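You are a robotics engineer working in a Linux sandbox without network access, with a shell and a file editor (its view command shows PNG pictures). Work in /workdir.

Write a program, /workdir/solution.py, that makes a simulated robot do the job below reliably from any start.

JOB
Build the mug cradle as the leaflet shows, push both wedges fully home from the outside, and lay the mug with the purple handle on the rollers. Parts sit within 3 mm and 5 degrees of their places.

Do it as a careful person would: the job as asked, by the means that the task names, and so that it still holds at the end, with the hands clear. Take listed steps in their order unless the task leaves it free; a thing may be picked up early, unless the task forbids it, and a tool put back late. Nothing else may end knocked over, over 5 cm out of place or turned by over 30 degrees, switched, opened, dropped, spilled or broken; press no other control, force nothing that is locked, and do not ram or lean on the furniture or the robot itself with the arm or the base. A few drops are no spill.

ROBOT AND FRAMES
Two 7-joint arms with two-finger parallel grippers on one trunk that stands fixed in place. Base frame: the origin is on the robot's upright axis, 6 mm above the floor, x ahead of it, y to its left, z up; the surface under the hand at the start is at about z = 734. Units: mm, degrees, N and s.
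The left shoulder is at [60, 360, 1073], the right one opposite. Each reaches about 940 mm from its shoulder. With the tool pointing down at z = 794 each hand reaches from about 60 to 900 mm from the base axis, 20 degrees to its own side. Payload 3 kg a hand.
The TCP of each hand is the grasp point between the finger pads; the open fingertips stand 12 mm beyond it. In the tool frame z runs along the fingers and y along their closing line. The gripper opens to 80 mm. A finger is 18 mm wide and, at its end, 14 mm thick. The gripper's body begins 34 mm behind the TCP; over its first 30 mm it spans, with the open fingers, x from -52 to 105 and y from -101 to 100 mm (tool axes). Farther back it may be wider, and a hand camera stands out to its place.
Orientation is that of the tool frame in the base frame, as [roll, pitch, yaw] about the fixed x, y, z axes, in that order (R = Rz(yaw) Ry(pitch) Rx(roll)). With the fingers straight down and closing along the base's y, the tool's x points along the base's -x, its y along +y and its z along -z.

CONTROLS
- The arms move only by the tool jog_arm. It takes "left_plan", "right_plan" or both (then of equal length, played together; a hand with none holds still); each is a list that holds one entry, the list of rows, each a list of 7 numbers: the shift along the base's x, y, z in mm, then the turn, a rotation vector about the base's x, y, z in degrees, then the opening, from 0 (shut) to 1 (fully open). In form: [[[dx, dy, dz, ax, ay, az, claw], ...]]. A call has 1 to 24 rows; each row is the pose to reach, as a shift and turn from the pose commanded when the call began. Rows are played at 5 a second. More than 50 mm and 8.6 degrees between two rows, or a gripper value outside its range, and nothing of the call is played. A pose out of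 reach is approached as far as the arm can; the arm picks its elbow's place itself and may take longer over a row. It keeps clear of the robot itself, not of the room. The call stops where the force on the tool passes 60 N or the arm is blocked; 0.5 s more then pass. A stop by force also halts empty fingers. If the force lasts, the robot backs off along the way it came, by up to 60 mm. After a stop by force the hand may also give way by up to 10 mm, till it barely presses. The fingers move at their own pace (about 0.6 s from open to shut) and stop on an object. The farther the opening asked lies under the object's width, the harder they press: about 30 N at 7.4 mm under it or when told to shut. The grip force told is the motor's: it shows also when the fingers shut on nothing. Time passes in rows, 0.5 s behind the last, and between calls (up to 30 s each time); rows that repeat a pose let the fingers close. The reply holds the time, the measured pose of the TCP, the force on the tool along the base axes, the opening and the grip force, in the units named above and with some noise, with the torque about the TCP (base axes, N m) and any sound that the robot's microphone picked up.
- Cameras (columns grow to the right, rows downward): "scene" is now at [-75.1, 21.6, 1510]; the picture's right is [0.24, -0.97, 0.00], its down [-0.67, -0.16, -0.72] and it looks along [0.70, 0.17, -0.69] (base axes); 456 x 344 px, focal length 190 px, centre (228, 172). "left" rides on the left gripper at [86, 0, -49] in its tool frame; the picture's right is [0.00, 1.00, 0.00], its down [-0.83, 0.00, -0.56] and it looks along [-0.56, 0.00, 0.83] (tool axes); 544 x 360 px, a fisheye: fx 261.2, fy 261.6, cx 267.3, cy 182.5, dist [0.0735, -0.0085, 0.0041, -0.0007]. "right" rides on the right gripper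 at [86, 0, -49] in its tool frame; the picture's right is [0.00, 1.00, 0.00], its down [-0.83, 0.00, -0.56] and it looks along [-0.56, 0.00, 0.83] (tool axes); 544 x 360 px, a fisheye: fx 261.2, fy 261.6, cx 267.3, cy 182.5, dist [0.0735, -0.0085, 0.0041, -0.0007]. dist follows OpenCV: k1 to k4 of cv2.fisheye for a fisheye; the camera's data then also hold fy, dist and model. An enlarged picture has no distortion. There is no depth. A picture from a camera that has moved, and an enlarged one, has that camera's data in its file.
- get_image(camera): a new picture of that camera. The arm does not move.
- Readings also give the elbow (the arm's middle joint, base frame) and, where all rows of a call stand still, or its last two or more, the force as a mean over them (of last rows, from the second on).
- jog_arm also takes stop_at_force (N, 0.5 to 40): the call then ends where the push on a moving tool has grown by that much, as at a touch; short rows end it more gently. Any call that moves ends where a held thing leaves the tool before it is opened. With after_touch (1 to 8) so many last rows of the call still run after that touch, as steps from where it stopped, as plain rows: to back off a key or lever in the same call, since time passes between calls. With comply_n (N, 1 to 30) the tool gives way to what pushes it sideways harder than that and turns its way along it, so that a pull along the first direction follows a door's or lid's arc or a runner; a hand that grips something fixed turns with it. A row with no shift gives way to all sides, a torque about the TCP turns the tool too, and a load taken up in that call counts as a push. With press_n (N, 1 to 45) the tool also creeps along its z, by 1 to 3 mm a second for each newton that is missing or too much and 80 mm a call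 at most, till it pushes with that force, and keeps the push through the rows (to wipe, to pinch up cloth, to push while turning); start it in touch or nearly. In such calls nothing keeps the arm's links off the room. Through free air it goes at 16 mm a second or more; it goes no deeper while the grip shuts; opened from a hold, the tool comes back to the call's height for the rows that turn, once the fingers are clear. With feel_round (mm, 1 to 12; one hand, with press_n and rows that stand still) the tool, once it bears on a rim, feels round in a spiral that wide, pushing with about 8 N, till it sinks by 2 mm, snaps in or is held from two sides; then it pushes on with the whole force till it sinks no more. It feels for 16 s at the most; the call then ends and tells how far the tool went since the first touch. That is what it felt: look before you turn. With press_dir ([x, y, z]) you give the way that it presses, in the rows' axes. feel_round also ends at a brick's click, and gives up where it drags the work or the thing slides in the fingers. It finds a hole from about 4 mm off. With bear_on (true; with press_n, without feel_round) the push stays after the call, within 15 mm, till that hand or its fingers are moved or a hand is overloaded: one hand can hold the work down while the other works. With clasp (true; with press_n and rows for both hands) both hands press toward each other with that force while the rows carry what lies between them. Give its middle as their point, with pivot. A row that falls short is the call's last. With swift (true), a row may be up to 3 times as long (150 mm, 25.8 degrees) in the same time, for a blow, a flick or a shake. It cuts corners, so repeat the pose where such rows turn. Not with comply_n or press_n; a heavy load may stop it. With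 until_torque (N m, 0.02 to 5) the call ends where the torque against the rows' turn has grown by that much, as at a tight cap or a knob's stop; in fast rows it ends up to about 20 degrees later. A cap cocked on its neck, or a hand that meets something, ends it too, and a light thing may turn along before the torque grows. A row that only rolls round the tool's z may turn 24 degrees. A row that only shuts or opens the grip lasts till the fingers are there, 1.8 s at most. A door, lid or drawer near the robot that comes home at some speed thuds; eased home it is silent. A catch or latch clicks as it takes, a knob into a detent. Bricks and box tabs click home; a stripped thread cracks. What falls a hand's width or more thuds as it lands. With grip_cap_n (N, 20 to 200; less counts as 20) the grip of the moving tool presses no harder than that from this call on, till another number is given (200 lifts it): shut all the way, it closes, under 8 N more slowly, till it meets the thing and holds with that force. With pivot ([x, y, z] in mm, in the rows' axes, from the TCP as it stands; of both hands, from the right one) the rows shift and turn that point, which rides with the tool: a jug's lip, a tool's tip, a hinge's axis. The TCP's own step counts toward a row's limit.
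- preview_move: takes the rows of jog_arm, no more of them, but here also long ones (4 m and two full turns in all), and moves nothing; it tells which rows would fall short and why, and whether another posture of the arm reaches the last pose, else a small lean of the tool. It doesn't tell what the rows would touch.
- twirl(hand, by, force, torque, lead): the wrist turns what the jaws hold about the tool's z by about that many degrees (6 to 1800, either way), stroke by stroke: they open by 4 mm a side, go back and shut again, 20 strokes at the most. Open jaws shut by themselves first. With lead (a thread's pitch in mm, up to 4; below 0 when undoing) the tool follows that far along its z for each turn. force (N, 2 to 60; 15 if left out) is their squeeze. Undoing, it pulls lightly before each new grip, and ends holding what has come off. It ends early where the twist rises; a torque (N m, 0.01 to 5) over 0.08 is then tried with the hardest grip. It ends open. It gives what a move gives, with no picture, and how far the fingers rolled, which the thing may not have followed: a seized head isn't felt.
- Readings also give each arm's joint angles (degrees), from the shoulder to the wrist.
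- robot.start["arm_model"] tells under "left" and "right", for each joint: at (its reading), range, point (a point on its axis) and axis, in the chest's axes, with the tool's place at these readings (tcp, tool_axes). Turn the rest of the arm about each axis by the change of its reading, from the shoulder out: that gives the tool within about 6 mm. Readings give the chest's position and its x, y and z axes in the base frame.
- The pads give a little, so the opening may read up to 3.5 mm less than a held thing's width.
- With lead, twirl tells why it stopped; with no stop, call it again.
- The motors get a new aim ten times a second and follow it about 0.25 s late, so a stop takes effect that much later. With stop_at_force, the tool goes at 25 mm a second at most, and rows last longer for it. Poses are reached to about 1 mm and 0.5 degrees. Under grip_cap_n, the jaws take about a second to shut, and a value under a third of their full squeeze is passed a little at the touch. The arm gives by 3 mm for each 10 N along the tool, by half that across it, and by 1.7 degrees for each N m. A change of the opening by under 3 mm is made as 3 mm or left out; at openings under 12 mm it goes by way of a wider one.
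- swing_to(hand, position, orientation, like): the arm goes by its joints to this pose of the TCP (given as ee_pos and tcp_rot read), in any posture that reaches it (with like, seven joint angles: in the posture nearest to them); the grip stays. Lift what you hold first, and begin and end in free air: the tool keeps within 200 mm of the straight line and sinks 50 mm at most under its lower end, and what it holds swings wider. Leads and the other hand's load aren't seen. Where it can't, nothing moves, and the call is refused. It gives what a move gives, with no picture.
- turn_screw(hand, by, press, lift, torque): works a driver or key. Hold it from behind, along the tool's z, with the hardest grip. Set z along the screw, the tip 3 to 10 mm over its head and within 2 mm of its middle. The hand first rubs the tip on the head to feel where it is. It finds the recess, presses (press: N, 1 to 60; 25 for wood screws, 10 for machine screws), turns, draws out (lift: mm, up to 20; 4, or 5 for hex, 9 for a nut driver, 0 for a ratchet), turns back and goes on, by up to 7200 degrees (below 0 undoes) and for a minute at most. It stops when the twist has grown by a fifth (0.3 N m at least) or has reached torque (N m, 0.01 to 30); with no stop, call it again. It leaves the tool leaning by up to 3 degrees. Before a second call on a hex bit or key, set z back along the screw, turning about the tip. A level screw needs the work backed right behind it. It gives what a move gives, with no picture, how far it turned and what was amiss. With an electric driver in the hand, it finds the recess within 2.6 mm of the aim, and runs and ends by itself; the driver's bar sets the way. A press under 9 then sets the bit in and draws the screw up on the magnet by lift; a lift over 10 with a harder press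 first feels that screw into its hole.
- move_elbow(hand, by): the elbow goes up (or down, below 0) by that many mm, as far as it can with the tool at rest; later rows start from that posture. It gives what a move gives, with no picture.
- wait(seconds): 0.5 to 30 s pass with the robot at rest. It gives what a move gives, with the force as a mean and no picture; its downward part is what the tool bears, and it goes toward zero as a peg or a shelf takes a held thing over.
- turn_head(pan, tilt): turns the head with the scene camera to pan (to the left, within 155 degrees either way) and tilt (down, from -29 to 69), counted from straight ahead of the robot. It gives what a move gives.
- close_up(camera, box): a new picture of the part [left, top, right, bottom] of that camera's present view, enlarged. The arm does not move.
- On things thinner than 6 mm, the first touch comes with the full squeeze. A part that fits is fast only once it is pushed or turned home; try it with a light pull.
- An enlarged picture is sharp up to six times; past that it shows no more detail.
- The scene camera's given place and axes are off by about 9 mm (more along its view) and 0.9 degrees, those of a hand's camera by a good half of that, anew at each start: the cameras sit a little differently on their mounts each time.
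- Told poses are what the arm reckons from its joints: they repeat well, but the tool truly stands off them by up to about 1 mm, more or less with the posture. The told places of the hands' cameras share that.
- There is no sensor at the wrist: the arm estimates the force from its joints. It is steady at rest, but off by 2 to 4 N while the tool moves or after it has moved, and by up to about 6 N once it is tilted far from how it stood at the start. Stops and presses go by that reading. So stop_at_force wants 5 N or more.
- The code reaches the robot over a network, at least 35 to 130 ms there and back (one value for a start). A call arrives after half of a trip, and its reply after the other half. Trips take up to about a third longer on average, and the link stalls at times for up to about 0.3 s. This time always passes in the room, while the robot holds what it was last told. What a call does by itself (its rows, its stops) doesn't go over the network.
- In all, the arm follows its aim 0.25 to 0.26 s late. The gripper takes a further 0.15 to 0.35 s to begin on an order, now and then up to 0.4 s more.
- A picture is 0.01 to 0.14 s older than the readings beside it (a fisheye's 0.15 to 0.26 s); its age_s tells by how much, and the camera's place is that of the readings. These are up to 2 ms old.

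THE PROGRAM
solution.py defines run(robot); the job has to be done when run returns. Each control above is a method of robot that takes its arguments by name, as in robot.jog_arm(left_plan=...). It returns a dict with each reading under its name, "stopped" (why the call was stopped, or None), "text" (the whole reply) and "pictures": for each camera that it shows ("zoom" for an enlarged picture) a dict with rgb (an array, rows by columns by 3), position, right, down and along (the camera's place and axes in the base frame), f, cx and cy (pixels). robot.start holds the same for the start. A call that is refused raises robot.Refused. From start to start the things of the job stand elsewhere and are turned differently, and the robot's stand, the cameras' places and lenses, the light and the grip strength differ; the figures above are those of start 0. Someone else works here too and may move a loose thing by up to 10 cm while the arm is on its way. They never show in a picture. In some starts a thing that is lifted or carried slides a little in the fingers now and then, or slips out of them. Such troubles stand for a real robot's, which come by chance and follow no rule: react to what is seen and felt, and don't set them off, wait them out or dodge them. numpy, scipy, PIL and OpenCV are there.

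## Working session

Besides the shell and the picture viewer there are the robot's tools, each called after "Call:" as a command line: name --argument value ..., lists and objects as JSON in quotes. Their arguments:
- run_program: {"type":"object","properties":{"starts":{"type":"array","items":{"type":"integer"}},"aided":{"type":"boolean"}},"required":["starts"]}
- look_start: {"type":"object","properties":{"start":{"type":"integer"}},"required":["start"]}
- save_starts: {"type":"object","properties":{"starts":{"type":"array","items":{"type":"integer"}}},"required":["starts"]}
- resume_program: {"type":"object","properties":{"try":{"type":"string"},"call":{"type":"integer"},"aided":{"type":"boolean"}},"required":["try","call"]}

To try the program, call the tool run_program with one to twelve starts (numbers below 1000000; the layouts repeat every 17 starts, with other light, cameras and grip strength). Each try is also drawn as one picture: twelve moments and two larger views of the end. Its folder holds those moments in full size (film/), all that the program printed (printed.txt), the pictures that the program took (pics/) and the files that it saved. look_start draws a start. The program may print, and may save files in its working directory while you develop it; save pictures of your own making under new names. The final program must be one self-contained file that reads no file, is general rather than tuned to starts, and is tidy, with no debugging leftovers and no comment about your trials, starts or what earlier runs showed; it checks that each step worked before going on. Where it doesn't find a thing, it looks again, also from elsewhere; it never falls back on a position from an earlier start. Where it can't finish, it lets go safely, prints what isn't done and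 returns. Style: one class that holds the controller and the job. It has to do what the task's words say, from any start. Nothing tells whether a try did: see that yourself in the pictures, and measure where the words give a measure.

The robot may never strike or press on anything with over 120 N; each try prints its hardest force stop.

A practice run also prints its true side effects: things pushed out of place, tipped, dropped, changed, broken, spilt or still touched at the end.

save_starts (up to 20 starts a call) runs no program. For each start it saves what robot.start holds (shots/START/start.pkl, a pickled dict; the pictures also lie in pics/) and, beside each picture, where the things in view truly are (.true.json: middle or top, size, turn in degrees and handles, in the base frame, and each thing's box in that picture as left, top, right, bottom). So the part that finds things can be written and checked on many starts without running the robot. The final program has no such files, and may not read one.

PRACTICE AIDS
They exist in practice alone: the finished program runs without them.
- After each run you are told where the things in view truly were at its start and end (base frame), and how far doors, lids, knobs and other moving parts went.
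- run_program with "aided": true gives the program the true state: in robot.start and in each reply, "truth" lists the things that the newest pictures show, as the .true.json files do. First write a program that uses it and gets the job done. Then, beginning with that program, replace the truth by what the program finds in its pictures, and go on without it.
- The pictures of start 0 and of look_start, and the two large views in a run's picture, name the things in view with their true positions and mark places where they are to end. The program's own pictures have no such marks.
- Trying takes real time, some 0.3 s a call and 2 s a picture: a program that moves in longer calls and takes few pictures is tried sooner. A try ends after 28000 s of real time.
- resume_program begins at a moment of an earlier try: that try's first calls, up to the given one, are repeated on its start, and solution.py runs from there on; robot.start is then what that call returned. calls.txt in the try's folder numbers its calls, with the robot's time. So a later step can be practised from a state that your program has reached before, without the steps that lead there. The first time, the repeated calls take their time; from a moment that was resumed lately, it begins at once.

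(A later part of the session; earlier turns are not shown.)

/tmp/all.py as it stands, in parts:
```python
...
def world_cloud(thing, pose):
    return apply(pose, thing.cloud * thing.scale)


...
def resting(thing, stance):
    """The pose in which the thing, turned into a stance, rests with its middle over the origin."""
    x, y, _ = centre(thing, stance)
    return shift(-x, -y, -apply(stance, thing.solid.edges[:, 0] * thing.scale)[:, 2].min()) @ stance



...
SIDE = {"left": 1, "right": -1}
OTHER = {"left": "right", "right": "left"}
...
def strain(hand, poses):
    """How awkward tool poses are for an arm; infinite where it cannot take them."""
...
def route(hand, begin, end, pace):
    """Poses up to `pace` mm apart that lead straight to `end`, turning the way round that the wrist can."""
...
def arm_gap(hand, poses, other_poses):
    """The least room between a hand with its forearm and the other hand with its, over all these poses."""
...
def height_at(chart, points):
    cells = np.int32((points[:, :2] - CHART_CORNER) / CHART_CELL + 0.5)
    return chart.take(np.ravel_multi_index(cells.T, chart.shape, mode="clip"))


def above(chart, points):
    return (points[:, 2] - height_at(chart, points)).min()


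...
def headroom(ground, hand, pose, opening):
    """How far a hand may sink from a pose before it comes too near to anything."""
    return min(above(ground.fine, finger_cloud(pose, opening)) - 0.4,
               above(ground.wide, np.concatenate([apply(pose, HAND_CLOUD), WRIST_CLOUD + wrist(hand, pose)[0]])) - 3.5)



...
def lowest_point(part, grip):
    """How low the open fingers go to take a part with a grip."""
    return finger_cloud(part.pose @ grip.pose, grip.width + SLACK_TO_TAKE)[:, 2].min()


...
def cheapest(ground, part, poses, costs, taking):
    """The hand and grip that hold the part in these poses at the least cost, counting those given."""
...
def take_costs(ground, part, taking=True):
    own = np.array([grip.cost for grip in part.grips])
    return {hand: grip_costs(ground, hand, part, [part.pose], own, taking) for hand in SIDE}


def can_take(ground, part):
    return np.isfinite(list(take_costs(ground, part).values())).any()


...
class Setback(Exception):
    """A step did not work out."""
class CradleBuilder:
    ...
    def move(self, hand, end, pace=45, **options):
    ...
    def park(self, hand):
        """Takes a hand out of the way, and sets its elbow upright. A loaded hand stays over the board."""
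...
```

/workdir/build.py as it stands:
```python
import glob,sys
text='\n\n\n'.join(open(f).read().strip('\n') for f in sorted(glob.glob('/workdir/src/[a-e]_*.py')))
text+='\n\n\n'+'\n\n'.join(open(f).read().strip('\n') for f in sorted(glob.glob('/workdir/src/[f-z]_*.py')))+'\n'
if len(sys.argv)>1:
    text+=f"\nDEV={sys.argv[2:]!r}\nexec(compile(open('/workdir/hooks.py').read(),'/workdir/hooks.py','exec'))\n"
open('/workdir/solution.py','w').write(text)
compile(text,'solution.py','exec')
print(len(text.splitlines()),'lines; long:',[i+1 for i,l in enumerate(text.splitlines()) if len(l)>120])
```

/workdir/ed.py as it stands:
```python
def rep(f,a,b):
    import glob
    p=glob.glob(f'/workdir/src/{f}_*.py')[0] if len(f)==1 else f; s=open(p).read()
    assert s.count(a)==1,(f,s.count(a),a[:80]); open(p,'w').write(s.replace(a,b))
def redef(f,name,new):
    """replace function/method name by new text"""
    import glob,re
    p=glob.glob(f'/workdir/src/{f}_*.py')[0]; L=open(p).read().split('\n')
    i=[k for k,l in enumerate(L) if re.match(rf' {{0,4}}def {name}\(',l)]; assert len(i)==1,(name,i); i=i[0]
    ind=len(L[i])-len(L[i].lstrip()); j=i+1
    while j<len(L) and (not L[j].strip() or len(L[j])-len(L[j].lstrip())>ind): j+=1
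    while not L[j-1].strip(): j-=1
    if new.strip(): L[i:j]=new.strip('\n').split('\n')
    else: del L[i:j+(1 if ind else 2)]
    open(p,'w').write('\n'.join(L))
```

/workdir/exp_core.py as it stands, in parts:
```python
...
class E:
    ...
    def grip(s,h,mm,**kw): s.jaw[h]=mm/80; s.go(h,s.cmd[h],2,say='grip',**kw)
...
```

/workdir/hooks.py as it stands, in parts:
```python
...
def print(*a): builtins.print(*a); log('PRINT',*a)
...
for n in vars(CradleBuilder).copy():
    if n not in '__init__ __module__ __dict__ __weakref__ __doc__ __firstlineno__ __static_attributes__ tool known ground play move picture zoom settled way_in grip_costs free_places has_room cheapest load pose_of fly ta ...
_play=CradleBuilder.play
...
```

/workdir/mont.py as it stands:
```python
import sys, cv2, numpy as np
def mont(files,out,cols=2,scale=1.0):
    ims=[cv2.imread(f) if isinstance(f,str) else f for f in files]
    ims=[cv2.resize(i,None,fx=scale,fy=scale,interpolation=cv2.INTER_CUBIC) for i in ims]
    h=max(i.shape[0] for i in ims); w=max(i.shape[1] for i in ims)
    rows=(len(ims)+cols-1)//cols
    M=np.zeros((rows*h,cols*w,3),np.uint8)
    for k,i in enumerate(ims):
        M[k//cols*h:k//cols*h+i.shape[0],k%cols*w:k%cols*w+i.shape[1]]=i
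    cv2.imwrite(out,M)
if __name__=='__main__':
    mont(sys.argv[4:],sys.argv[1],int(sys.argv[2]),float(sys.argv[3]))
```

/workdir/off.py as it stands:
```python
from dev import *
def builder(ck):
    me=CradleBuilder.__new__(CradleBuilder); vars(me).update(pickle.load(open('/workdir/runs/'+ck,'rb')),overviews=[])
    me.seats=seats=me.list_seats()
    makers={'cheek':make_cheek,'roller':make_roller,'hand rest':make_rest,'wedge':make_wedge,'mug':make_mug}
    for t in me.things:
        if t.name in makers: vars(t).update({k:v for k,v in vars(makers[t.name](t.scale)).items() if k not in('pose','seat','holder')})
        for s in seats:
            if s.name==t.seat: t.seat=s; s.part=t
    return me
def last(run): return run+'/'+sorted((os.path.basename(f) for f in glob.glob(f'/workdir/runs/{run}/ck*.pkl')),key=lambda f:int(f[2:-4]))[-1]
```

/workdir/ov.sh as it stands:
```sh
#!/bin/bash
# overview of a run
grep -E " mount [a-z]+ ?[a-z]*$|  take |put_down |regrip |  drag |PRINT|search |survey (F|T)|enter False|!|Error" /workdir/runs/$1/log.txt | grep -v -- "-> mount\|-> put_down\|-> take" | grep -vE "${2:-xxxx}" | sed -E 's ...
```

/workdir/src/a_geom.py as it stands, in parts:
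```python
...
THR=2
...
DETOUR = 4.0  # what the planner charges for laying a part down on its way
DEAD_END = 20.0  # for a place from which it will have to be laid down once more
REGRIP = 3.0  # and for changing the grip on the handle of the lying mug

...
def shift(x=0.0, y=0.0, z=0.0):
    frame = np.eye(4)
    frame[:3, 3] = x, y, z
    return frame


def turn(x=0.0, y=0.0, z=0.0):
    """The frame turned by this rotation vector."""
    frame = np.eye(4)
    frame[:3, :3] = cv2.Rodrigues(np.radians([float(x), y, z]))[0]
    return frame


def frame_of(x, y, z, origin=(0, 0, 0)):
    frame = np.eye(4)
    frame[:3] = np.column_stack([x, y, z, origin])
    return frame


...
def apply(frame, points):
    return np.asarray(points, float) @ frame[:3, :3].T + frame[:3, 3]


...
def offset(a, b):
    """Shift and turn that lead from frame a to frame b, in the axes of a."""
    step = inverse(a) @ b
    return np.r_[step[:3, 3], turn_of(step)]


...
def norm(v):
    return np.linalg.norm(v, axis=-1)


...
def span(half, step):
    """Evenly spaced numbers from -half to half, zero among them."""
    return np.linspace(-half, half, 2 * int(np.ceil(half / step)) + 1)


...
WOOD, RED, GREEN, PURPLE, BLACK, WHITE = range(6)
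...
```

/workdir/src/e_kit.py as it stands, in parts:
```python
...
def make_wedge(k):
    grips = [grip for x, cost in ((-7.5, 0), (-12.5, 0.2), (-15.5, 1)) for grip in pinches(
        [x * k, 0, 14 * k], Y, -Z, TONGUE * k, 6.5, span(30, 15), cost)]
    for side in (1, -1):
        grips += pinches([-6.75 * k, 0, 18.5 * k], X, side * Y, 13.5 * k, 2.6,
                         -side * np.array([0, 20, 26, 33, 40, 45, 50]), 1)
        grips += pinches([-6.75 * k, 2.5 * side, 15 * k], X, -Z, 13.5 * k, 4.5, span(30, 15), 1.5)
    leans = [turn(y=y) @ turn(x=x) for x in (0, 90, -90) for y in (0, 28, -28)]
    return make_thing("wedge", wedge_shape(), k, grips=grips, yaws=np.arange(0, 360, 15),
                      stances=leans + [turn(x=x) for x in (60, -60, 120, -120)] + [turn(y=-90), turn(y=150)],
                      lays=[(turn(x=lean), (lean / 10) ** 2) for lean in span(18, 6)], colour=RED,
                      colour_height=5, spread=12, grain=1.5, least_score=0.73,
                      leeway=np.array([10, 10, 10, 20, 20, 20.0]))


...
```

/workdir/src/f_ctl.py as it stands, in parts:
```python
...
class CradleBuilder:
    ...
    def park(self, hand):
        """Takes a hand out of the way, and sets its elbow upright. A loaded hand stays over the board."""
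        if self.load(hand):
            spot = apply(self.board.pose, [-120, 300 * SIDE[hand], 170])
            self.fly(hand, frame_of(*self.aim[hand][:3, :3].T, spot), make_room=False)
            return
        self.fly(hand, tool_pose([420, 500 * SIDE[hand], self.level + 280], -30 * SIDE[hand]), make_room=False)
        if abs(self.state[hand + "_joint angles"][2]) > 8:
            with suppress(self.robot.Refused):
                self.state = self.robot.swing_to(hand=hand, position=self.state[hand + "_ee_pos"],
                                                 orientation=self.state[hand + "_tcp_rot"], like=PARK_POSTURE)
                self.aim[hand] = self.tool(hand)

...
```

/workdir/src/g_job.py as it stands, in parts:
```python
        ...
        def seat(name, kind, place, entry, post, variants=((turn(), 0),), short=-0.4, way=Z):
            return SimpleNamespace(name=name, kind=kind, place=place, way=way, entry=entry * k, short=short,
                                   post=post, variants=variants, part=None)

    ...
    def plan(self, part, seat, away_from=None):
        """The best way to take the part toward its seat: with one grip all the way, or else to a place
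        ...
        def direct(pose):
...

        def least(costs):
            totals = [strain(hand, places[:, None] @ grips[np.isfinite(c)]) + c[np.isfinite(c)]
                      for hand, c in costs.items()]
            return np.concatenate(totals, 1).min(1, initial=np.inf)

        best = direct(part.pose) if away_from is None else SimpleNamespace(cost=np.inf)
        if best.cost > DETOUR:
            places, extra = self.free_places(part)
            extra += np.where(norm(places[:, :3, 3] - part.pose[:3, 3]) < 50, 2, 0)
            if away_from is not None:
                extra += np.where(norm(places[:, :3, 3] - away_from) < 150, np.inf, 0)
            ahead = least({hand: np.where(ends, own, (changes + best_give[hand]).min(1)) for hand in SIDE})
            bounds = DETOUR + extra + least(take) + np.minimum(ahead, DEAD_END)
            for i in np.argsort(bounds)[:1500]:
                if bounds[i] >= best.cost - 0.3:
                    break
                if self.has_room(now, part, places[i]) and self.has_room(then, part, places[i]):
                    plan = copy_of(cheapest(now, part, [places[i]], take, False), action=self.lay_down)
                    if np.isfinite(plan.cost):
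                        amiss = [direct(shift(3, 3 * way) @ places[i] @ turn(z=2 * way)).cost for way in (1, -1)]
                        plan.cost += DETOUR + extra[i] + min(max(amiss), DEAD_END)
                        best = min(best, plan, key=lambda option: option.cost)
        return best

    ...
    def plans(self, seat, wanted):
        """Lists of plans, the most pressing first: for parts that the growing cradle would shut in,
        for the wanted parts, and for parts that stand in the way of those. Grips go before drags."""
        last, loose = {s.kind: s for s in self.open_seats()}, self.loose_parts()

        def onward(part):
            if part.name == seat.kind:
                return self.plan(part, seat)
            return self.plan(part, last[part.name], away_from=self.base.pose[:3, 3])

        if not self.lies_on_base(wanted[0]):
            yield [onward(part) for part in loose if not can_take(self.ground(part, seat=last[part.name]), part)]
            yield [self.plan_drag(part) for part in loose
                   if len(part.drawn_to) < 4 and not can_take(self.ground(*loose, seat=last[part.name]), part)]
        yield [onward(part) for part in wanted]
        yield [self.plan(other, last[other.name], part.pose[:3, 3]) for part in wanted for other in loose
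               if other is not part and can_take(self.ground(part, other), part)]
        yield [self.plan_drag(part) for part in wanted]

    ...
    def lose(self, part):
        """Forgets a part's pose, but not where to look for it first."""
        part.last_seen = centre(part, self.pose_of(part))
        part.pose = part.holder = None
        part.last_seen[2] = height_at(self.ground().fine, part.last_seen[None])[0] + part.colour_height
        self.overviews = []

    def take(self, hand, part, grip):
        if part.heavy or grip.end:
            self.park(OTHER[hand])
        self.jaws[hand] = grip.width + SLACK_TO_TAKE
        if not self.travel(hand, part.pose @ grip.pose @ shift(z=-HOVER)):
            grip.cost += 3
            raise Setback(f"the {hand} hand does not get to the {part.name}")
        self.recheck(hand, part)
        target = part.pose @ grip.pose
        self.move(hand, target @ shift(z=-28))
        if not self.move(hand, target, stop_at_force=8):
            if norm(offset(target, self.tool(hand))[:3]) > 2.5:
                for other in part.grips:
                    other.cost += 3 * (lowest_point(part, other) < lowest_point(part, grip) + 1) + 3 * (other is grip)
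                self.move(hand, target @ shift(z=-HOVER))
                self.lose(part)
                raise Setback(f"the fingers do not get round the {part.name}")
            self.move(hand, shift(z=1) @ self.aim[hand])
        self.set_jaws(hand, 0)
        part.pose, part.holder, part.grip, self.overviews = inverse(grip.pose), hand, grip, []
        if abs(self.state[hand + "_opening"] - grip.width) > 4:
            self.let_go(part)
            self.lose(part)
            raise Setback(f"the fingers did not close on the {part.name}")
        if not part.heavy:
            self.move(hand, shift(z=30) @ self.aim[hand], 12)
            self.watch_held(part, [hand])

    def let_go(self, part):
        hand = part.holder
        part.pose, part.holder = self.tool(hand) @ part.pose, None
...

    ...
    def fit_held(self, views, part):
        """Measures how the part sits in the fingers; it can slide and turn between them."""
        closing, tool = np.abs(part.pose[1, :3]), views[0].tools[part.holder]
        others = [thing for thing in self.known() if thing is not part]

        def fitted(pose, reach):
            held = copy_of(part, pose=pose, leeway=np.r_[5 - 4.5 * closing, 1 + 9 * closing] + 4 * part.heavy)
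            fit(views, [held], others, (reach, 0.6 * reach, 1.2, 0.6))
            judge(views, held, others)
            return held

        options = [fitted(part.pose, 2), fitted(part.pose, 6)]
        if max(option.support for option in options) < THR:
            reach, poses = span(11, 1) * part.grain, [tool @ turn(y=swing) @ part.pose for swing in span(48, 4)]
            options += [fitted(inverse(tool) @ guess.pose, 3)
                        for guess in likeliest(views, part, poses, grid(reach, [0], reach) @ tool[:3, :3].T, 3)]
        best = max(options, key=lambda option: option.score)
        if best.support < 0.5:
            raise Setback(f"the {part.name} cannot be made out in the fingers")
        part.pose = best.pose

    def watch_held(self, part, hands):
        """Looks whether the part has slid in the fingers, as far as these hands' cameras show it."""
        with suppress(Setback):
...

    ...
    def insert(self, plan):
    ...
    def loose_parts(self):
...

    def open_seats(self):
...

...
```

```bash
cd /workdir && python3 - <<'E'
from ed import *
rep('g','< THR:','< 0.8:')
rep('a','THR=2\n','')
rep('g','''            reach, poses = span(11, 1) * part.grain, [tool @ turn(y=swing) @ part.pose for swing in span(48, 4)]
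''','''            reach = span(18 * len(views), part.grain)
            poses = [tool @ turn(y=swing) @ part.pose for swing in span(48, 4)]
''')
rep('g','''        if abs(self.state[hand + "_opening"] - grip.width) > 4:
            self.let_go(part)
            self.lose(part)
            raise Setback(f"the fingers did not close on the {part.name}")
        if not part.heavy:
            self.move(hand, shift(z=30) @ self.aim[hand], 12)
            self.watch_held(part, [hand])
''','''        opening = self.state[hand + "_opening"]
        if abs(opening - grip.width) < 4 and not part.heavy:
            self.move(hand, shift(z=30) @ self.aim[hand], 12)
            self.watch_held(part, [hand])
        # The pads close further when a part has slid down to their tips.
        if abs(opening - grip.width) >= 4 or self.state[hand + "_opening"] < opening - 0.6:
            self.move(hand, target, stop_at_force=6)
            self.let_go(part)
            self.lose(part)
            raise Setback(f"the fingers have no good hold of the {part.name}")
''')
redef('f','fly','''    def clear_height(self, hand, poses):
        """The height at which a hand, with what it holds, clears everything at all these poses."""
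        ground, load = self.ground(), self.load(hand)
        return max(pose[2, 3] + 18 - min(headroom(ground, hand, pose, self.state[hand + "_opening"]),
                                         above(ground.wide, world_cloud(load, pose @ load.pose)) if load else np.inf)
                   for pose in poses)

    def fly(self, hand, end, make_room=True):
        """Takes a hand up, over everything and down to a pose; close to the work it comes down by feel."""
        level = self.clear_height(hand, [self.aim[hand], *route(hand, self.aim[hand], end, 12)])
        up, over = (shift(z=max(0, level - pose[2, 3])) @ pose for pose in (self.aim[hand], end))
        if make_room and arm_gap(hand, [up, *route(hand, up, over, 25), end], [self.aim[OTHER[hand]]]) < 10:
            self.park(OTHER[hand])
        arrived = True
        for stop, options in ((up, {}), (over, {}), (end, {"stop_at_force": 15})):
            if norm(offset(self.aim[hand], stop)) > 1.5:
                arrived = self.move(hand, stop, 25 if self.load(hand) else 45, **options)
                if self.state["stopped"]:
                    raise Setback(f"the {hand} hand was stopped on its way")
        return arrived
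''')
rep('f','''            spot = apply(self.board.pose, [-120, 300 * SIDE[hand], 170])
            self.fly(hand, frame_of(*self.aim[hand][:3, :3].T, spot), make_room=False)
''','''            spot = frame_of(*self.aim[hand][:3, :3].T, apply(self.board.pose, [-120, 300 * SIDE[hand], 170]))
            spot[2, 3] = max(spot[2, 3], self.clear_height(hand, [spot]) + 20)
            self.fly(hand, spot, make_room=False)
''')
rep('/workdir/hooks.py',"pose_of fly ","pose_of fly clear_height ")
E
python3 lint.py; python3 th.py runs/03[2346]_start* 2>&1 | tail -12; for s in 301 302 303 210; do echo == $s; ./ov.sh 036_start$s "mount|search 0.[789]" | grep -A7 PRINT | head -22; done
```

```text
UNDEF side top
UNDEF a top
unused: ['__init__']
032_start102 76 cheek [8.8, 8.1] prior [ 0.8   0.54 21.85] old [-1.9  0.   1.4] new [-1.98  0.    1.2 ] [ 0.04 -0.61  0.97]  0.2
032_start102 102 cheek [8.8, 8.1] prior [ 0.26  0.44 21.33] old [-0.5 -0.1  0.4] new [-0.82 -0.01  3.4 ] [ 0.13 -4.62  0.91]  0.2
032_start118 698 cheek [8.6, 8.4] prior [ 3.35 -2.99 23.67] old [-0.7 -0.4  0.6] new [-0.63 -0.66 -0.  ] [-0.34  7.89  0.38]  0.2
033_start201 78 cheek [8.6, 7.4] prior [-0.04 -0.81 30.32] old [-0.1 -0.7 29.4] new [-4.76 -0.74  2.45] [ 0.02  4.57 -0.2 ]  0.2
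033_start207 77 cheek [8.5, 7.2] prior [ 2.09 -0.24 29.12] old [ 2.1 -0.3 22. ] new [ 2.49 -0.28 21.8 ] [-0.02  3.87  0.03]  0.1
034_start201 97 cheek [8.6, 7.4] prior [ 0.19 -0.78 30.87] old [ 0.4 -0.7 29. ] new [ 0.27 -0.7  29.27] [-0.13  0.46  0.07]  0.1
034_start210 76 cheek [8.7, 8.4] prior [ 1.49  0.35 23.58] old [ 1.   0.4 18.5] new [-0.13  0.44  1.97] [-0.02 -0.28  0.02]  0.2
036_start304 76 cheek [8.4, 6.8] prior [ 1.5   0.45 27.59] old [ 2.1  0.4 25.7] new [ 2.36  0.42 25.75] [0.   2.88 0.05]  0.1
== 301
266 PRINT right wedge: the wedge has slipped out of the fingers
274 -> survey True
280 take left wedge ns
317 take left wedge ns
354 take left mug ns
361 put_down mug <[658.4 19.3 760.4] x127 >
374 take right mug ns
413 -> survey True
414 PRINT The cradle is built and the mug lies on it.
== 302
235 PRINT hand rest: the hand rest has slipped out of the fingers
242 -> survey True
248 drag plan(left,3953,cost 1.5,place <[694.4 97. 753.4] x7 >)
251 ! {'stopped in row 7 (left hand)': 'the force on the tool changed by as much as was asked; the c'}
267 drag plan(left,4111,cost 1.5,place <[683.3 133. 753.3] x8 >)
270 ! {'stopped in row 8 (left hand)': 'the force on the tool changed by as much as was asked; the c'}
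286 take left hand rest ns
295 ! {'heard': 'thud', 'stopped in row 6 (left hand)': 'the held thing left the tool; the commanded pose is now the '}
295 PRINT hand rest: the hand rest has slipped out of the fingers
301 -> survey True
307 take left hand rest ns
335 take left wedge ns
373 take left wedge ns
412 take left mug ns
419 put_down mug <[689.1 141.5 753.1] x125 >
432 take left mug ns
--
474 PRINT The cradle is built and the mug lies on it.
== 303
260 PRINT hand rest: the hand rest has slipped out of the fingers
268 -> survey True
274 drag plan(left,5262,cost 1.5,place <[600.1 5.6 746.2] x2 >)
277 ! {'stopped in row 7 (left hand)': 'the force on the tool changed by as much as was asked; the c'}
287 take left hand rest ns
315 take right wedge ns
352 take left wedge ns
391 take left mug ns
--
449 PRINT The cradle is built and the mug lies on it.
== 210
287 PRINT left wedge: the wedge has slipped out of the fingers
295 -> survey True
301 take right wedge ns
310 put_down wedge <[624.8 150.9 742. ] x-59 >
325 take left wedge ns
359 take left mug ns
367 regrip mug ns <[815.2 115.6 821.7] x0 z[0.01, -1.0, 0.0]>
368 ! {'stopped in row 2 (left hand)': 'the force on the tool changed by as much as was asked; the c'}
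--
402 PRINT The cradle is built and the mug lies on it.
```

```bash
cd /workdir && python3 build.py && tail -3 solution.py
```

```text
1804 lines; long: []

def run(robot):
    CradleBuilder(robot).build()
```

Call:
run_program --starts '[305,306,307,308,309,310]'

```text
start 305: the program ran to its end; ended at 563 s after 379 calls; force stops 0; side effects: none; picture: runs/037_start305/film.png
truly, at the start (base frame, mm): cradle cheek middle [846.0, 231.0, 819.0], turned -91.0 degrees; rubber roller middle [842.0, -158.0, 771.0], turned -1.0 degrees; locking wedge middle [729.0, 158.0, 766.0], turned 97.0 degrees; cradle cheek middle [845.0, 174.0, 819.0], turned -91.0 degrees; rubber roller middle [841.0, -218.0, 771.0], turned -1.0 degrees; locking wedge middle [814.0, -257.0, 766.0], turned -36.0 degrees; hand rest middle [685.0, 6.0, 763.0], turned -89.0 degrees; blank mug with a purple handle middle [706.0, 318.0, 801.0], turned -103.0 degrees; roller rest middle [841.0, -188.0, 759.0], turned -91.0 degrees
truly, at the end (base frame, mm): cradle cheek middle [823.0, 64.0, 821.0], turned -91.0 degrees; rubber roller middle [809.0, 4.0, 792.0], turned 89.0 degrees; locking wedge middle [770.0, 64.0, 872.0], turned 89.0 degrees; cradle cheek middle [821.0, -58.0, 821.0], turned -91.0 degrees; rubber roller middle [863.0, 1.0, 792.0], turned 89.0 degrees; locking wedge middle [767.0, -57.0, 872.0], turned -91.0 degrees; hand rest middle [768.0, 4.0, 860.0], turned -91.0 degrees; blank mug with a purple handle middle [836.0, 3.0, 854.0], turned 176.0 degrees
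left cheek: the wedge has slipped out of the fingers
The cradle is built and the mug lies on it.

start 306: the program ran to its end; ended at 862 s after 496 calls; force stops 0; side effects: none; picture: runs/037_start306/film.png
truly, at the start (base frame, mm): cradle cheek middle [757.0, 303.0, 810.0], turned -86.0 degrees; rubber roller middle [788.0, -86.0, 762.0], turned 4.0 degrees; locking wedge middle [627.0, 324.0, 756.0], turned -119.0 degrees; cradle cheek middle [761.0, 245.0, 810.0], turned -86.0 degrees; rubber roller middle [792.0, -138.0, 762.0], turned 4.0 degrees; locking wedge middle [598.0, 203.0, 756.0], turned -76.0 degrees; hand rest middle [621.0, 66.0, 753.0], turned -84.0 degrees; blank mug with a purple handle middle [668.0, 436.0, 793.0], turned 4.0 degrees; roller rest middle [790.0, -112.0, 750.0], turned -86.0 degrees; cradle parts board middle [720.0, 72.0, 740.0], turned -86.0 degrees; cradle base middle [756.0, 75.0, 756.0], turned -86.0 degrees; slotted block middle [773.0, 275.0, 754.0], turned -86.0 degrees
truly, at the end (base frame, mm): cradle cheek middle [750.0, 137.0, 812.0], turned -86.0 degrees; rubber roller middle [796.0, 77.0, 783.0], turned 94.0 degrees; locking wedge middle [696.0, 132.0, 865.0], turned 94.0 degrees; cradle cheek middle [758.0, 12.0, 812.0], turned -86.0 degrees; rubber roller middle [741.0, 73.0, 783.0], turned 94.0 degrees; locking wedge middle [703.0, 9.0, 865.0], turned -86.0 degrees; hand rest middle [699.0, 71.0, 853.0], turned -87.0 degrees; blank mug with a purple handle middle [769.0, 75.0, 847.0], turned -169.0 degrees
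rear roller: the roller has slipped out of the fingers
mug: the mug has slipped out of the fingers
mug: the left hand does not get there
mug: the left hand does not get there
mug: the left hand does not get there
The cradle is built and the mug lies on it.

start 307: the program ran to its end; ended at 988 s after 563 calls; force stops 0; side effects: none; picture: runs/037_start307/film.png
truly, at the start (base frame, mm): cradle cheek middle [774.0, 284.0, 810.0], turned -88.0 degrees; rubber roller middle [792.0, -83.0, 761.0], turned 2.0 degrees; locking wedge middle [617.0, 295.0, 756.0], turned 179.0 degrees; cradle cheek middle [776.0, 225.0, 810.0], turned -88.0 degrees; rubber roller middle [807.0, -143.0, 761.0], turned -177.0 degrees; locking wedge middle [562.0, -24.0, 752.0], turned -157.0 degrees; hand rest middle [630.0, 61.0, 753.0], turned -86.0 degrees; blank mug with a purple handle middle [699.0, 390.0, 793.0], turned -115.0 degrees; slotted block middle [790.0, 255.0, 753.0], turned -88.0 degrees; roller rest middle [793.0, -113.0, 749.0], turned -88.0 degrees; cradle parts board middle [730.0, 64.0, 739.0], turned -88.0 degrees; cradle base middle [765.0, 65.0, 755.0], turned -88.0 degrees
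truly, at the end (base frame, mm): cradle cheek middle [761.0, 128.0, 812.0], turned -88.0 degrees; rubber roller middle [806.0, 66.0, 783.0], turned 91.0 degrees; locking wedge middle [629.0, 216.0, 749.0], turned 66.0 degrees; cradle cheek middle [765.0, 2.0, 812.0], turned -88.0 degrees; rubber roller middle [751.0, 64.0, 783.0], turned -89.0 degrees; locking wedge middle [710.0, 1.0, 865.0], turned -88.0 degrees; hand rest middle [708.0, 63.0, 853.0], turned -88.0 degrees; blank mug with a purple handle middle [612.0, -61.0, 793.0], turned -57.0 degrees
left wedge: the wedge has slipped out of the fingers
the left wedge could not be put in place
Not done: left wedge, mug

start 308: the program ran to its end; ended at 914 s after 553 calls; force stops 0; side effects: none; picture: runs/037_start308/film.png
truly, at the start (base frame, mm): cradle cheek middle [803.0, 157.0, 820.0], turned -92.0 degrees; rubber roller middle [795.0, -210.0, 771.0], turned -2.0 degrees; locking wedge middle [557.0, -90.0, 747.0], turned 62.0 degrees; cradle cheek middle [800.0, 98.0, 820.0], turned -92.0 degrees; rubber roller middle [794.0, -264.0, 771.0], turned -2.0 degrees; locking wedge middle [815.0, -330.0, 765.0], turned -105.0 degrees; hand rest middle [644.0, -54.0, 762.0], turned -90.0 degrees; blank mug with a purple handle middle [711.0, 299.0, 803.0], turned -114.0 degrees; slotted block middle [816.0, 127.0, 763.0], turned -92.0 degrees; roller rest middle [795.0, -237.0, 758.0], turned -92.0 degrees
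truly, at the end (base frame, mm): cradle cheek middle [774.0, -122.0, 822.0], turned -92.0 degrees; rubber roller middle [819.0, -61.0, 792.0], turned 88.0 degrees; locking wedge middle [723.0, 7.0, 876.0], turned 88.0 degrees; cradle cheek middle [778.0, 5.0, 822.0], turned -92.0 degrees; rubber roller middle [763.0, -58.0, 793.0], turned 88.0 degrees; locking wedge middle [718.0, -120.0, 876.0], turned -92.0 degrees; hand rest middle [721.0, -56.0, 864.0], turned -92.0 degrees; blank mug with a purple handle middle [791.0, -59.0, 858.0], turned -8.0 degrees
right cheek: the cheek has slipped out of the fingers
hand rest: the hand rest has slipped out of the fingers
mug: it does not go in
The cradle is built and the mug lies on it.

start 309: the program ran to its end; ended at 519 s after 346 calls; force stops 0; side effects: none; picture: runs/037_start309/film.png
truly, at the start (base frame, mm): cradle cheek middle [794.0, 219.0, 821.0], turned -93.0 degrees; rubber roller middle [781.0, -144.0, 775.0], turned -3.0 degrees; locking wedge middle [571.0, 185.0, 769.0], turned -131.0 degrees; cradle cheek middle [792.0, 163.0, 821.0], turned -93.0 degrees; rubber roller middle [838.0, -240.0, 771.0], turned -7.0 degrees; locking wedge middle [551.0, -152.0, 769.0], turned -41.0 degrees; hand rest middle [624.0, 13.0, 767.0], turned -91.0 degrees; blank mug with a purple handle middle [750.0, 423.0, 794.0], turned -100.0 degrees; roller rest middle [780.0, -172.0, 763.0], turned -93.0 degrees; cradle parts board middle [729.0, 8.0, 754.0], turned -93.0 degrees; slotted block middle [807.0, 190.0, 767.0], turned -93.0 degrees; cradle base middle [766.0, 6.0, 769.0], turned -93.0 degrees
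truly, at the end (base frame, mm): cradle cheek middle [767.0, 66.0, 823.0], turned -93.0 degrees; rubber roller middle [804.0, 4.0, 795.0], turned 87.0 degrees; locking wedge middle [715.0, 68.0, 873.0], turned 87.0 degrees; cradle cheek middle [760.0, -54.0, 823.0], turned -93.0 degrees; rubber roller middle [751.0, 7.0, 795.0], turned 87.0 degrees; locking wedge middle [708.0, -51.0, 873.0], turned -93.0 degrees; hand rest middle [711.0, 8.0, 862.0], turned -93.0 degrees; blank mug with a purple handle middle [778.0, 5.0, 856.0], turned -24.0 degrees
The cradle is built and the mug lies on it.

start 310: the program ran to its end; ended at 768 s after 467 calls; force stops 0; side effects: none; picture: runs/037_start310/film.png
truly, at the start (base frame, mm): cradle cheek middle [765.0, 345.0, 813.0], turned -83.0 degrees; rubber roller middle [814.0, -32.0, 763.0], turned 7.0 degrees; locking wedge middle [689.0, 375.0, 757.0], turned 67.0 degrees; cradle cheek middle [772.0, 286.0, 813.0], turned -83.0 degrees; rubber roller middle [820.0, -84.0, 763.0], turned 7.0 degrees; locking wedge middle [581.0, -73.0, 739.0], turned 118.0 degrees; hand rest middle [640.0, 106.0, 754.0], turned -81.0 degrees; blank mug with a purple handle middle [848.0, 489.0, 795.0], turned 127.0 degrees; roller rest middle [817.0, -58.0, 750.0], turned -83.0 degrees; slotted block middle [784.0, 317.0, 755.0], turned -83.0 degrees; cradle parts board middle [739.0, 118.0, 741.0], turned -83.0 degrees; cradle base middle [775.0, 122.0, 757.0], turned -83.0 degrees
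truly, at the end (base frame, mm): cradle cheek middle [765.0, 185.0, 815.0], turned -83.0 degrees; rubber roller middle [760.0, 119.0, 784.0], turned 97.0 degrees; locking wedge middle [724.0, 53.0, 868.0], turned -84.0 degrees; cradle cheek middle [780.0, 58.0, 815.0], turned -84.0 degrees; rubber roller middle [815.0, 126.0, 784.0], turned 97.0 degrees; locking wedge middle [710.0, 178.0, 868.0], turned 97.0 degrees; hand rest middle [717.0, 115.0, 856.0], turned -83.0 degrees; blank mug with a purple handle middle [788.0, 123.0, 850.0], turned 12.0 degrees
rear roller: the roller has slipped out of the fingers
hand rest: the hand rest has slipped out of the fingers
mug: the mug is no longer where it was
The cradle is built and the mug lies on it.
```

```bash
cd /workdir/runs/037_start307/pics && ls *_zoom.png | tail -24 | tr '\n' ' '; python3 /workdir/mont.py /tmp/m.jpg 6 0.4 $(ls *_zoom.png | tail -24)
```

```text
522_zoom.png 524_zoom.png 527_zoom.png 533_zoom.png 540_zoom.png 542_zoom.png 544_zoom.png 547_zoom.png 554_zoom.png 559_zoom.png 561_zoom.png 563_zoom.png 565_zoom.png 571_zoom.png 579_zoom.png 581_zoom.png 583_zoom.png 587_zoom.png 593_zoom.png 598_zoom.png 600_zoom.png 603_zoom.png 605_zoom.png 611_zoom.png 
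```

View /tmp/m.jpg

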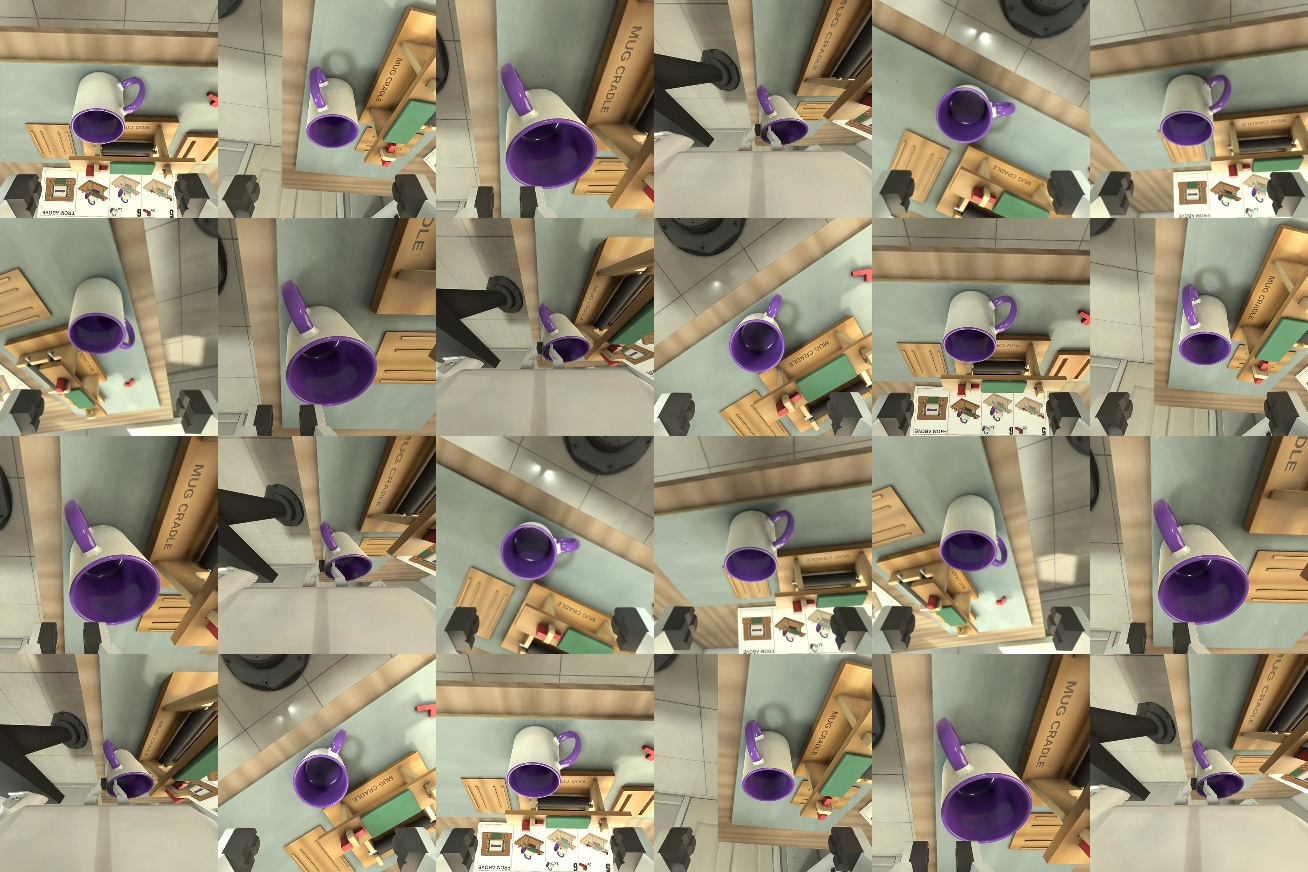

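```bash
cd /workdir && ls runs/032_start103/*.pkl; cat > /tmp/d3.py <<'E'
import sys; sys.path.insert(0,'/workdir')
from off import *
cks=sorted(glob.glob('/workdir/runs/032_start103/ck*.pkl'),key=lambda f:int(f.split('ck')[-1][:-4]))
me=builder(cks[-2].split('runs/')[1]); seat=me.open_seats()[0]; m=[t for t in me.loose_parts() if t.name=='wedge'][0]; print(seat.name,me.base.pose[:3,3])
for side in (90,-90):
  for yaw in range(6,360,30):
    m.pose=shift(*(me.base.pose[:2,3]+[-136,151]),me.level)@resting(m,turn(z=yaw)@turn(x=side)); t0=time.time()
    tc=take_costs(me.ground(m),m); p=me.plan(m,seat)
    print(side,yaw,round(p.cost,1),{h:np.flatnonzero(np.isfinite(c)).tolist() for h,c in tc.items()},np.isfinite(p.cost) and (p.place[:3,3],p.place[2,:3]),round(time.time()-t0,1))
E
python3 /tmp/d3.py
```

```text
runs/032_start103/ck123.pkl
runs/032_start103/ck155.pkl
runs/032_start103/ck185.pkl
runs/032_start103/ck212.pkl
runs/032_start103/ck247.pkl
runs/032_start103/ck286.pkl
runs/032_start103/ck69.pkl
runs/032_start103/ck95.pkl
left wedge [764.37  65.2  764.13]
90 6 inf {'left': [54], 'right': [55]} False 0.1
90 36 inf {'left': [54], 'right': []} False 0.1
90 66 inf {'left': [], 'right': []} False 0.1
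90 96 inf {'left': [54, 55], 'right': []} False 0.1
90 126 inf {'left': [], 'right': []} False 0.1
90 156 inf {'left': [], 'right': []} False 0.1
90 186 12.0 {'left': [55, 56, 57, 58, 59, 60], 'right': []} (array([ 596.52, -145.9 ,  745.33]), array([-0.  ,  0.1 ,  0.99])) 0.4
90 216 inf {'left': [55], 'right': []} False 0.1
90 246 11.4 {'left': [55, 57, 59], 'right': [60, 61, 62, 64, 66]} (array([ 597.01, -176.04,  745.37]), array([0.  , 0.11, 0.99])) 0.6
90 276 8.8 {'left': [54, 55, 56, 57, 58, 59], 'right': [56, 57, 58, 59, 60, 61, 62, 64, 66]} (array([ 597.01, -176.04,  745.37]), array([0.  , 0.11, 0.99])) 0.1
90 306 8.4 {'left': [60, 61, 62, 64, 66], 'right': [60, 61, 62]} (array([ 597.01, -176.04,  745.37]), array([0.  , 0.11, 0.99])) 0.1
90 336 inf {'left': [], 'right': []} False 0.1
-90 6 8.2 {'left': [30, 32, 33, 34, 35, 37], 'right': []} (array([ 591.24, -137.41,  745.32]), array([ 0.  , -0.1 ,  0.99])) 0.2
-90 36 8.1 {'left': [30, 32, 34], 'right': []} (array([ 591.24, -137.41,  745.32]), array([ 0.  , -0.1 ,  0.99])) 0.2
-90 66 9.1 {'left': [30, 32], 'right': [30, 32, 34, 36, 37, 39, 41, 43]} (array([609.54, -58.98, 745.23]), array([ 0.  , -0.11,  0.99])) 0.2
-90 96 8.4 {'left': [30, 31, 32, 33, 34, 35], 'right': [30, 31, 32, 33, 34, 35, 36, 37, 39, 41, 43]} (array([ 591.24, -137.41,  745.32]), array([ 0.  , -0.1 ,  0.99])) 0.2
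-90 126 9.1 {'left': [43], 'right': []} (array([594.87, -96.2 , 745.27]), array([ 0.  , -0.1 ,  0.99])) 0.1
-90 156 inf {'left': [], 'right': []} False 0.1
-90 186 inf {'left': [31], 'right': []} False 0.1
-90 216 inf {'left': [], 'right': []} False 0.1
-90 246 inf {'left': [31], 'right': []} False 0.1
-90 276 inf {'left': [30, 31], 'right': []} False 0.1
-90 306 inf {'left': [], 'right': []} False 0.1
-90 336 inf {'left': [35], 'right': []} False 0.3
```

```bash
cd /workdir && python3 - <<'E'
from ed import *
rep('g','''        def least(costs):
            totals = [strain(hand, places[:, None] @ grips[np.isfinite(c)]) + c[np.isfinite(c)]
                      for hand, c in costs.items()]
            return np.concatenate(totals, 1).min(1, initial=np.inf)
''','''        def least(costs):
            return np.min([(strains[hand] + costs[hand]).min(1) for hand in SIDE], 0)
''')
rep('g','''            ahead = least({hand: np.where(ends, own, (changes + best_give[hand]).min(1)) for hand in SIDE})
            bounds = DETOUR + extra + least(take) + np.minimum(ahead, DEAD_END)
            for i in np.argsort(bounds)[:1500]:
''','''            strains = {hand: strain(hand, places[:, None] @ grips) for hand in SIDE}
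            ahead = least({hand: np.where(ends, own, (changes + best_give[hand]).min(1)) for hand in SIDE})
            relay = {hand: SECOND_DETOUR + own + (strains[hand].T + extra + ahead).min(1) for hand in SIDE}
            bounds = DETOUR + extra + least(take) + np.minimum(np.minimum(ahead, least(relay)), DEAD_END)
            for i in np.argsort(bounds):
''')
rep('g','''                        amiss = [direct(shift(3, 3 * way) @ places[i] @ turn(z=2 * way)).cost for way in (1, -1)]
                        plan.cost += DETOUR + extra[i] + min(max(amiss), DEAD_END)
''','''                        amiss = [shift(3, 3 * way) @ places[i] @ turn(z=2 * way) for way in (1, -1)]
                        plan.cost += DETOUR + extra[i] + min(max(direct(pose).cost for pose in amiss), DEAD_END,
                                                             cheapest(then, part, amiss, relay, True).cost)
''')
rep('a','''DEAD_END = 20.0  # for a place from which it will have to be laid down once more
''','''SECOND_DETOUR = 10.0  # for a place from which it will have to be laid down once more
DEAD_END = 25.0  # for a place from which no way on is known
''')
rep('e','''lays=[(turn(x=lean), (lean / 10) ** 2) for lean in span(18, 6)], colour=RED,
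                      colour_height=5, spread=12,''','''lays=[(turn(x=lean), min(lean ** 2 / 100, 3)) for lean in (*span(18, 6), 90, -90)],
                      colour=RED, colour_height=5, spread=12,''')
redef('e','can_take','''def ways_to_take(ground, part):
    return np.isfinite(list(take_costs(ground, part).values())).sum()
''')
rep('g','if other is not part and can_take(self.ground(part, other), part)]','if ways_to_take(self.ground(part, other), part) > ways_to_take(self.ground(part), part)]')
import re
s=open('src/g_job.py').read().replace('can_take(','ways_to_take('); open('src/g_job.py','w').write(s)
E
python3 lint.py; python3 /tmp/d3.py | sed -E "s/\{.*\}//"; python3 build.py dev
```

```text
UNDEF side top
UNDEF a top
unused: ['__init__']
left wedge [764.37  65.2  764.13]
90 6 33.2  (array([610.44, -90.34, 748.91]), array([0., 1., 0.])) 1.0
90 36 33.2  (array([610.44, -90.34, 748.91]), array([0., 1., 0.])) 0.7
90 66 inf  False 0.3
90 96 33.4  (array([610.44, -90.34, 748.91]), array([0., 1., 0.])) 0.8
90 126 inf  False 0.4
90 156 inf  False 0.4
90 186 12.0  (array([ 596.52, -145.9 ,  745.33]), array([-0.  ,  0.1 ,  0.99])) 0.8
90 216 33.1  (array([621.83,  59.15, 748.73]), array([ 0.,  1., -0.])) 0.8
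90 246 11.4  (array([ 597.01, -176.04,  745.37]), array([0.  , 0.11, 0.99])) 1.4
90 276 8.8  (array([ 597.01, -176.04,  745.37]), array([0.  , 0.11, 0.99])) 0.4
90 306 8.4  (array([ 597.01, -176.04,  745.37]), array([0.  , 0.11, 0.99])) 0.4
90 336 inf  False 0.4
-90 6 8.2  (array([ 591.24, -137.41,  745.32]), array([ 0.  , -0.1 ,  0.99])) 0.6
-90 36 8.1  (array([ 591.24, -137.41,  745.32]), array([ 0.  , -0.1 ,  0.99])) 0.6
-90 66 9.1  (array([609.54, -58.98, 745.23]), array([ 0.  , -0.11,  0.99])) 0.7
-90 96 8.4  (array([ 591.24, -137.41,  745.32]), array([ 0.  , -0.1 ,  0.99])) 0.6
-90 126 9.1  (array([594.87, -96.2 , 745.27]), array([ 0.  , -0.1 ,  0.99])) 0.4
-90 156 inf  False 0.3
-90 186 33.2  (array([620.44, -90.01, 748.92]), array([-0., -1.,  0.])) 0.7
-90 216 inf  False 0.4
-90 246 33.2  (array([620.44, -90.01, 748.92]), array([-0., -1.,  0.])) 0.8
-90 276 33.4  (array([620.44, -90.01, 748.92]), array([-0., -1.,  0.])) 1.0
-90 306 inf  False 0.4
-90 336 34.8  (array([600.02, -14.51, 748.81]), array([-0., -1.,  0.])) 0.9
1809 lines; long: []
```

```bash
cd /workdir && cat > /tmp/d4.py <<'E'
import sys; sys.path.insert(0,'/workdir')
from off import *
me=builder('032_start103/ck247.pkl'); seat=me.open_seats()[0]; m=[t for t in me.loose_parts() if t.name=='wedge'][0]; g=me.ground(m)
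print(me.level,height_at(g.fine,np.array([[610,-90,0.],[629,216,0],[600,0,0]])),me.board.pose[2])
for yaw in range(0,360,30):
    m.pose=me.board.pose@shift(-160,-160)@turn(z=yaw)@resting(m,turn(x=90))
    tc=take_costs(g,m);print(yaw,m.pose[2,3],{h:np.flatnonzero(np.isfinite(c)).tolist() for h,c in tc.items()},[round(lowest_point(m,m.grips[i]),2) for i in (54,56,58,60,62)])
E
python3 /tmp/d4.py
```

```text
744.7408783121367 [745.11 745.11 745.11] [  0.    -0.     1.   744.74]
0 748.9084795305004 {'left': [54, 56, 58], 'right': [55, 57, 58, 59, 60, 62, 64, 66]} [np.float64(746.3), np.float64(746.32), np.float64(746.32), np.float64(746.31), np.float64(746.31)]
30 748.9109919937388 {'left': [], 'right': [60, 62, 64, 66]} [np.float64(746.32), np.float64(746.34), np.float64(746.33), np.float64(746.33), np.float64(746.33)]
60 748.9169337608687 {'left': [54, 55], 'right': [54, 55]} [np.float64(746.31), np.float64(746.32), np.float64(746.32), np.float64(746.32), np.float64(746.32)]
90 748.9247127401861 {'left': [54, 55], 'right': [54, 55, 56, 57]} [np.float64(746.3), np.float64(746.31), np.float64(746.31), np.float64(746.31), np.float64(746.31)]
120 748.932244560465 {'left': [54], 'right': [54]} [np.float64(746.3), np.float64(746.3), np.float64(746.3), np.float64(746.3), np.float64(746.3)]
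150 748.9375110765442 {'left': [54], 'right': [54]} [np.float64(746.29), np.float64(746.3), np.float64(746.3), np.float64(746.3), np.float64(746.3)]
180 748.9391011296932 {'left': [55], 'right': [54]} [np.float64(746.29), np.float64(746.3), np.float64(746.3), np.float64(746.3), np.float64(746.3)]
210 748.9365886664549 {'left': [], 'right': []} [np.float64(746.29), np.float64(746.3), np.float64(746.3), np.float64(746.3), np.float64(746.31)]
240 748.9306468993249 {'left': [54, 55, 56, 57, 58, 59, 60, 61], 'right': [54, 55, 56, 57, 58, 59, 60, 61, 62, 64, 66]} [np.float64(746.27), np.float64(746.28), np.float64(746.28), np.float64(746.28), np.float64(746.28)]
270 748.9228679200074 {'left': [54, 55, 56, 57, 58, 59, 60, 61, 62, 64, 66], 'right': [54, 55, 56, 57, 58, 59]} [np.float64(746.27), np.float64(746.27), np.float64(746.27), np.float64(746.27), np.float64(746.27)]
300 748.9153360997285 {'left': [55, 56, 57, 58, 59, 60, 61, 62, 64, 66], 'right': [55, 57, 59]} [np.float64(746.27), np.float64(746.27), np.float64(746.27), np.float64(746.27), np.float64(746.27)]
330 748.9100695836494 {'left': [54, 55, 56, 58, 60, 62, 64, 66], 'right': [55, 57, 59, 61]} [np.float64(746.28), np.float64(746.29), np.float64(746.29), np.float64(746.29), np.float64(746.29)]
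```

```bash
cd /workdir && python3 - <<'E'
from ed import *
rep('g','''                        amiss = [shift(3, 3 * way) @ places[i] @ turn(z=2 * way) for way in (1, -1)]''','''                        amiss = [shift(3, 3 * way) @ places[i] @ turn(*2 * way * places[i, 2, :3]) for way in (1, -1)]''')
E
python3 /tmp/d3.py | sed -E "s/\{.*\}//" | grep -v inf; cd runs/037_start306/pics;  python3 /workdir/mont.py /tmp/m.jpg 8 0.3 $(ls *_zoom.png | tail -56)
```

```text
left wedge [764.37  65.2  764.13]
90 6 22.4  (array([614.85, -49.04, 748.86]), array([0., 1., 0.])) 0.5
90 36 22.4  (array([614.85, -49.04, 748.86]), array([0., 1., 0.])) 0.4
90 96 22.6  (array([614.85, -49.04, 748.86]), array([0., 1., 0.])) 0.4
90 186 12.0  (array([ 596.52, -145.9 ,  745.33]), array([-0.  ,  0.1 ,  0.99])) 0.9
90 216 22.4  (array([621.83,  59.15, 748.73]), array([ 0.,  1., -0.])) 0.4
90 246 11.4  (array([ 597.01, -176.04,  745.37]), array([0.  , 0.11, 0.99])) 1.4
90 276 8.8  (array([ 597.01, -176.04,  745.37]), array([0.  , 0.11, 0.99])) 0.4
90 306 8.4  (array([ 597.01, -176.04,  745.37]), array([0.  , 0.11, 0.99])) 0.4
-90 6 8.2  (array([ 591.24, -137.41,  745.32]), array([ 0.  , -0.1 ,  0.99])) 0.6
-90 36 8.1  (array([ 591.24, -137.41,  745.32]), array([ 0.  , -0.1 ,  0.99])) 0.6
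-90 66 9.1  (array([609.54, -58.98, 745.23]), array([ 0.  , -0.11,  0.99])) 0.7
-90 96 8.4  (array([ 591.24, -137.41,  745.32]), array([ 0.  , -0.1 ,  0.99])) 0.7
-90 126 9.1  (array([594.87, -96.2 , 745.27]), array([ 0.  , -0.1 ,  0.99])) 0.5
-90 186 22.2  (array([600.02, -14.51, 748.81]), array([-0., -1.,  0.])) 0.4
-90 246 22.2  (array([600.02, -14.51, 748.81]), array([-0., -1.,  0.])) 0.4
-90 276 22.3  (array([600.02, -14.51, 748.81]), array([-0., -1.,  0.])) 0.4
-90 336 23.8  (array([600.02, -14.51, 748.81]), array([-0., -1.,  0.])) 0.6
```

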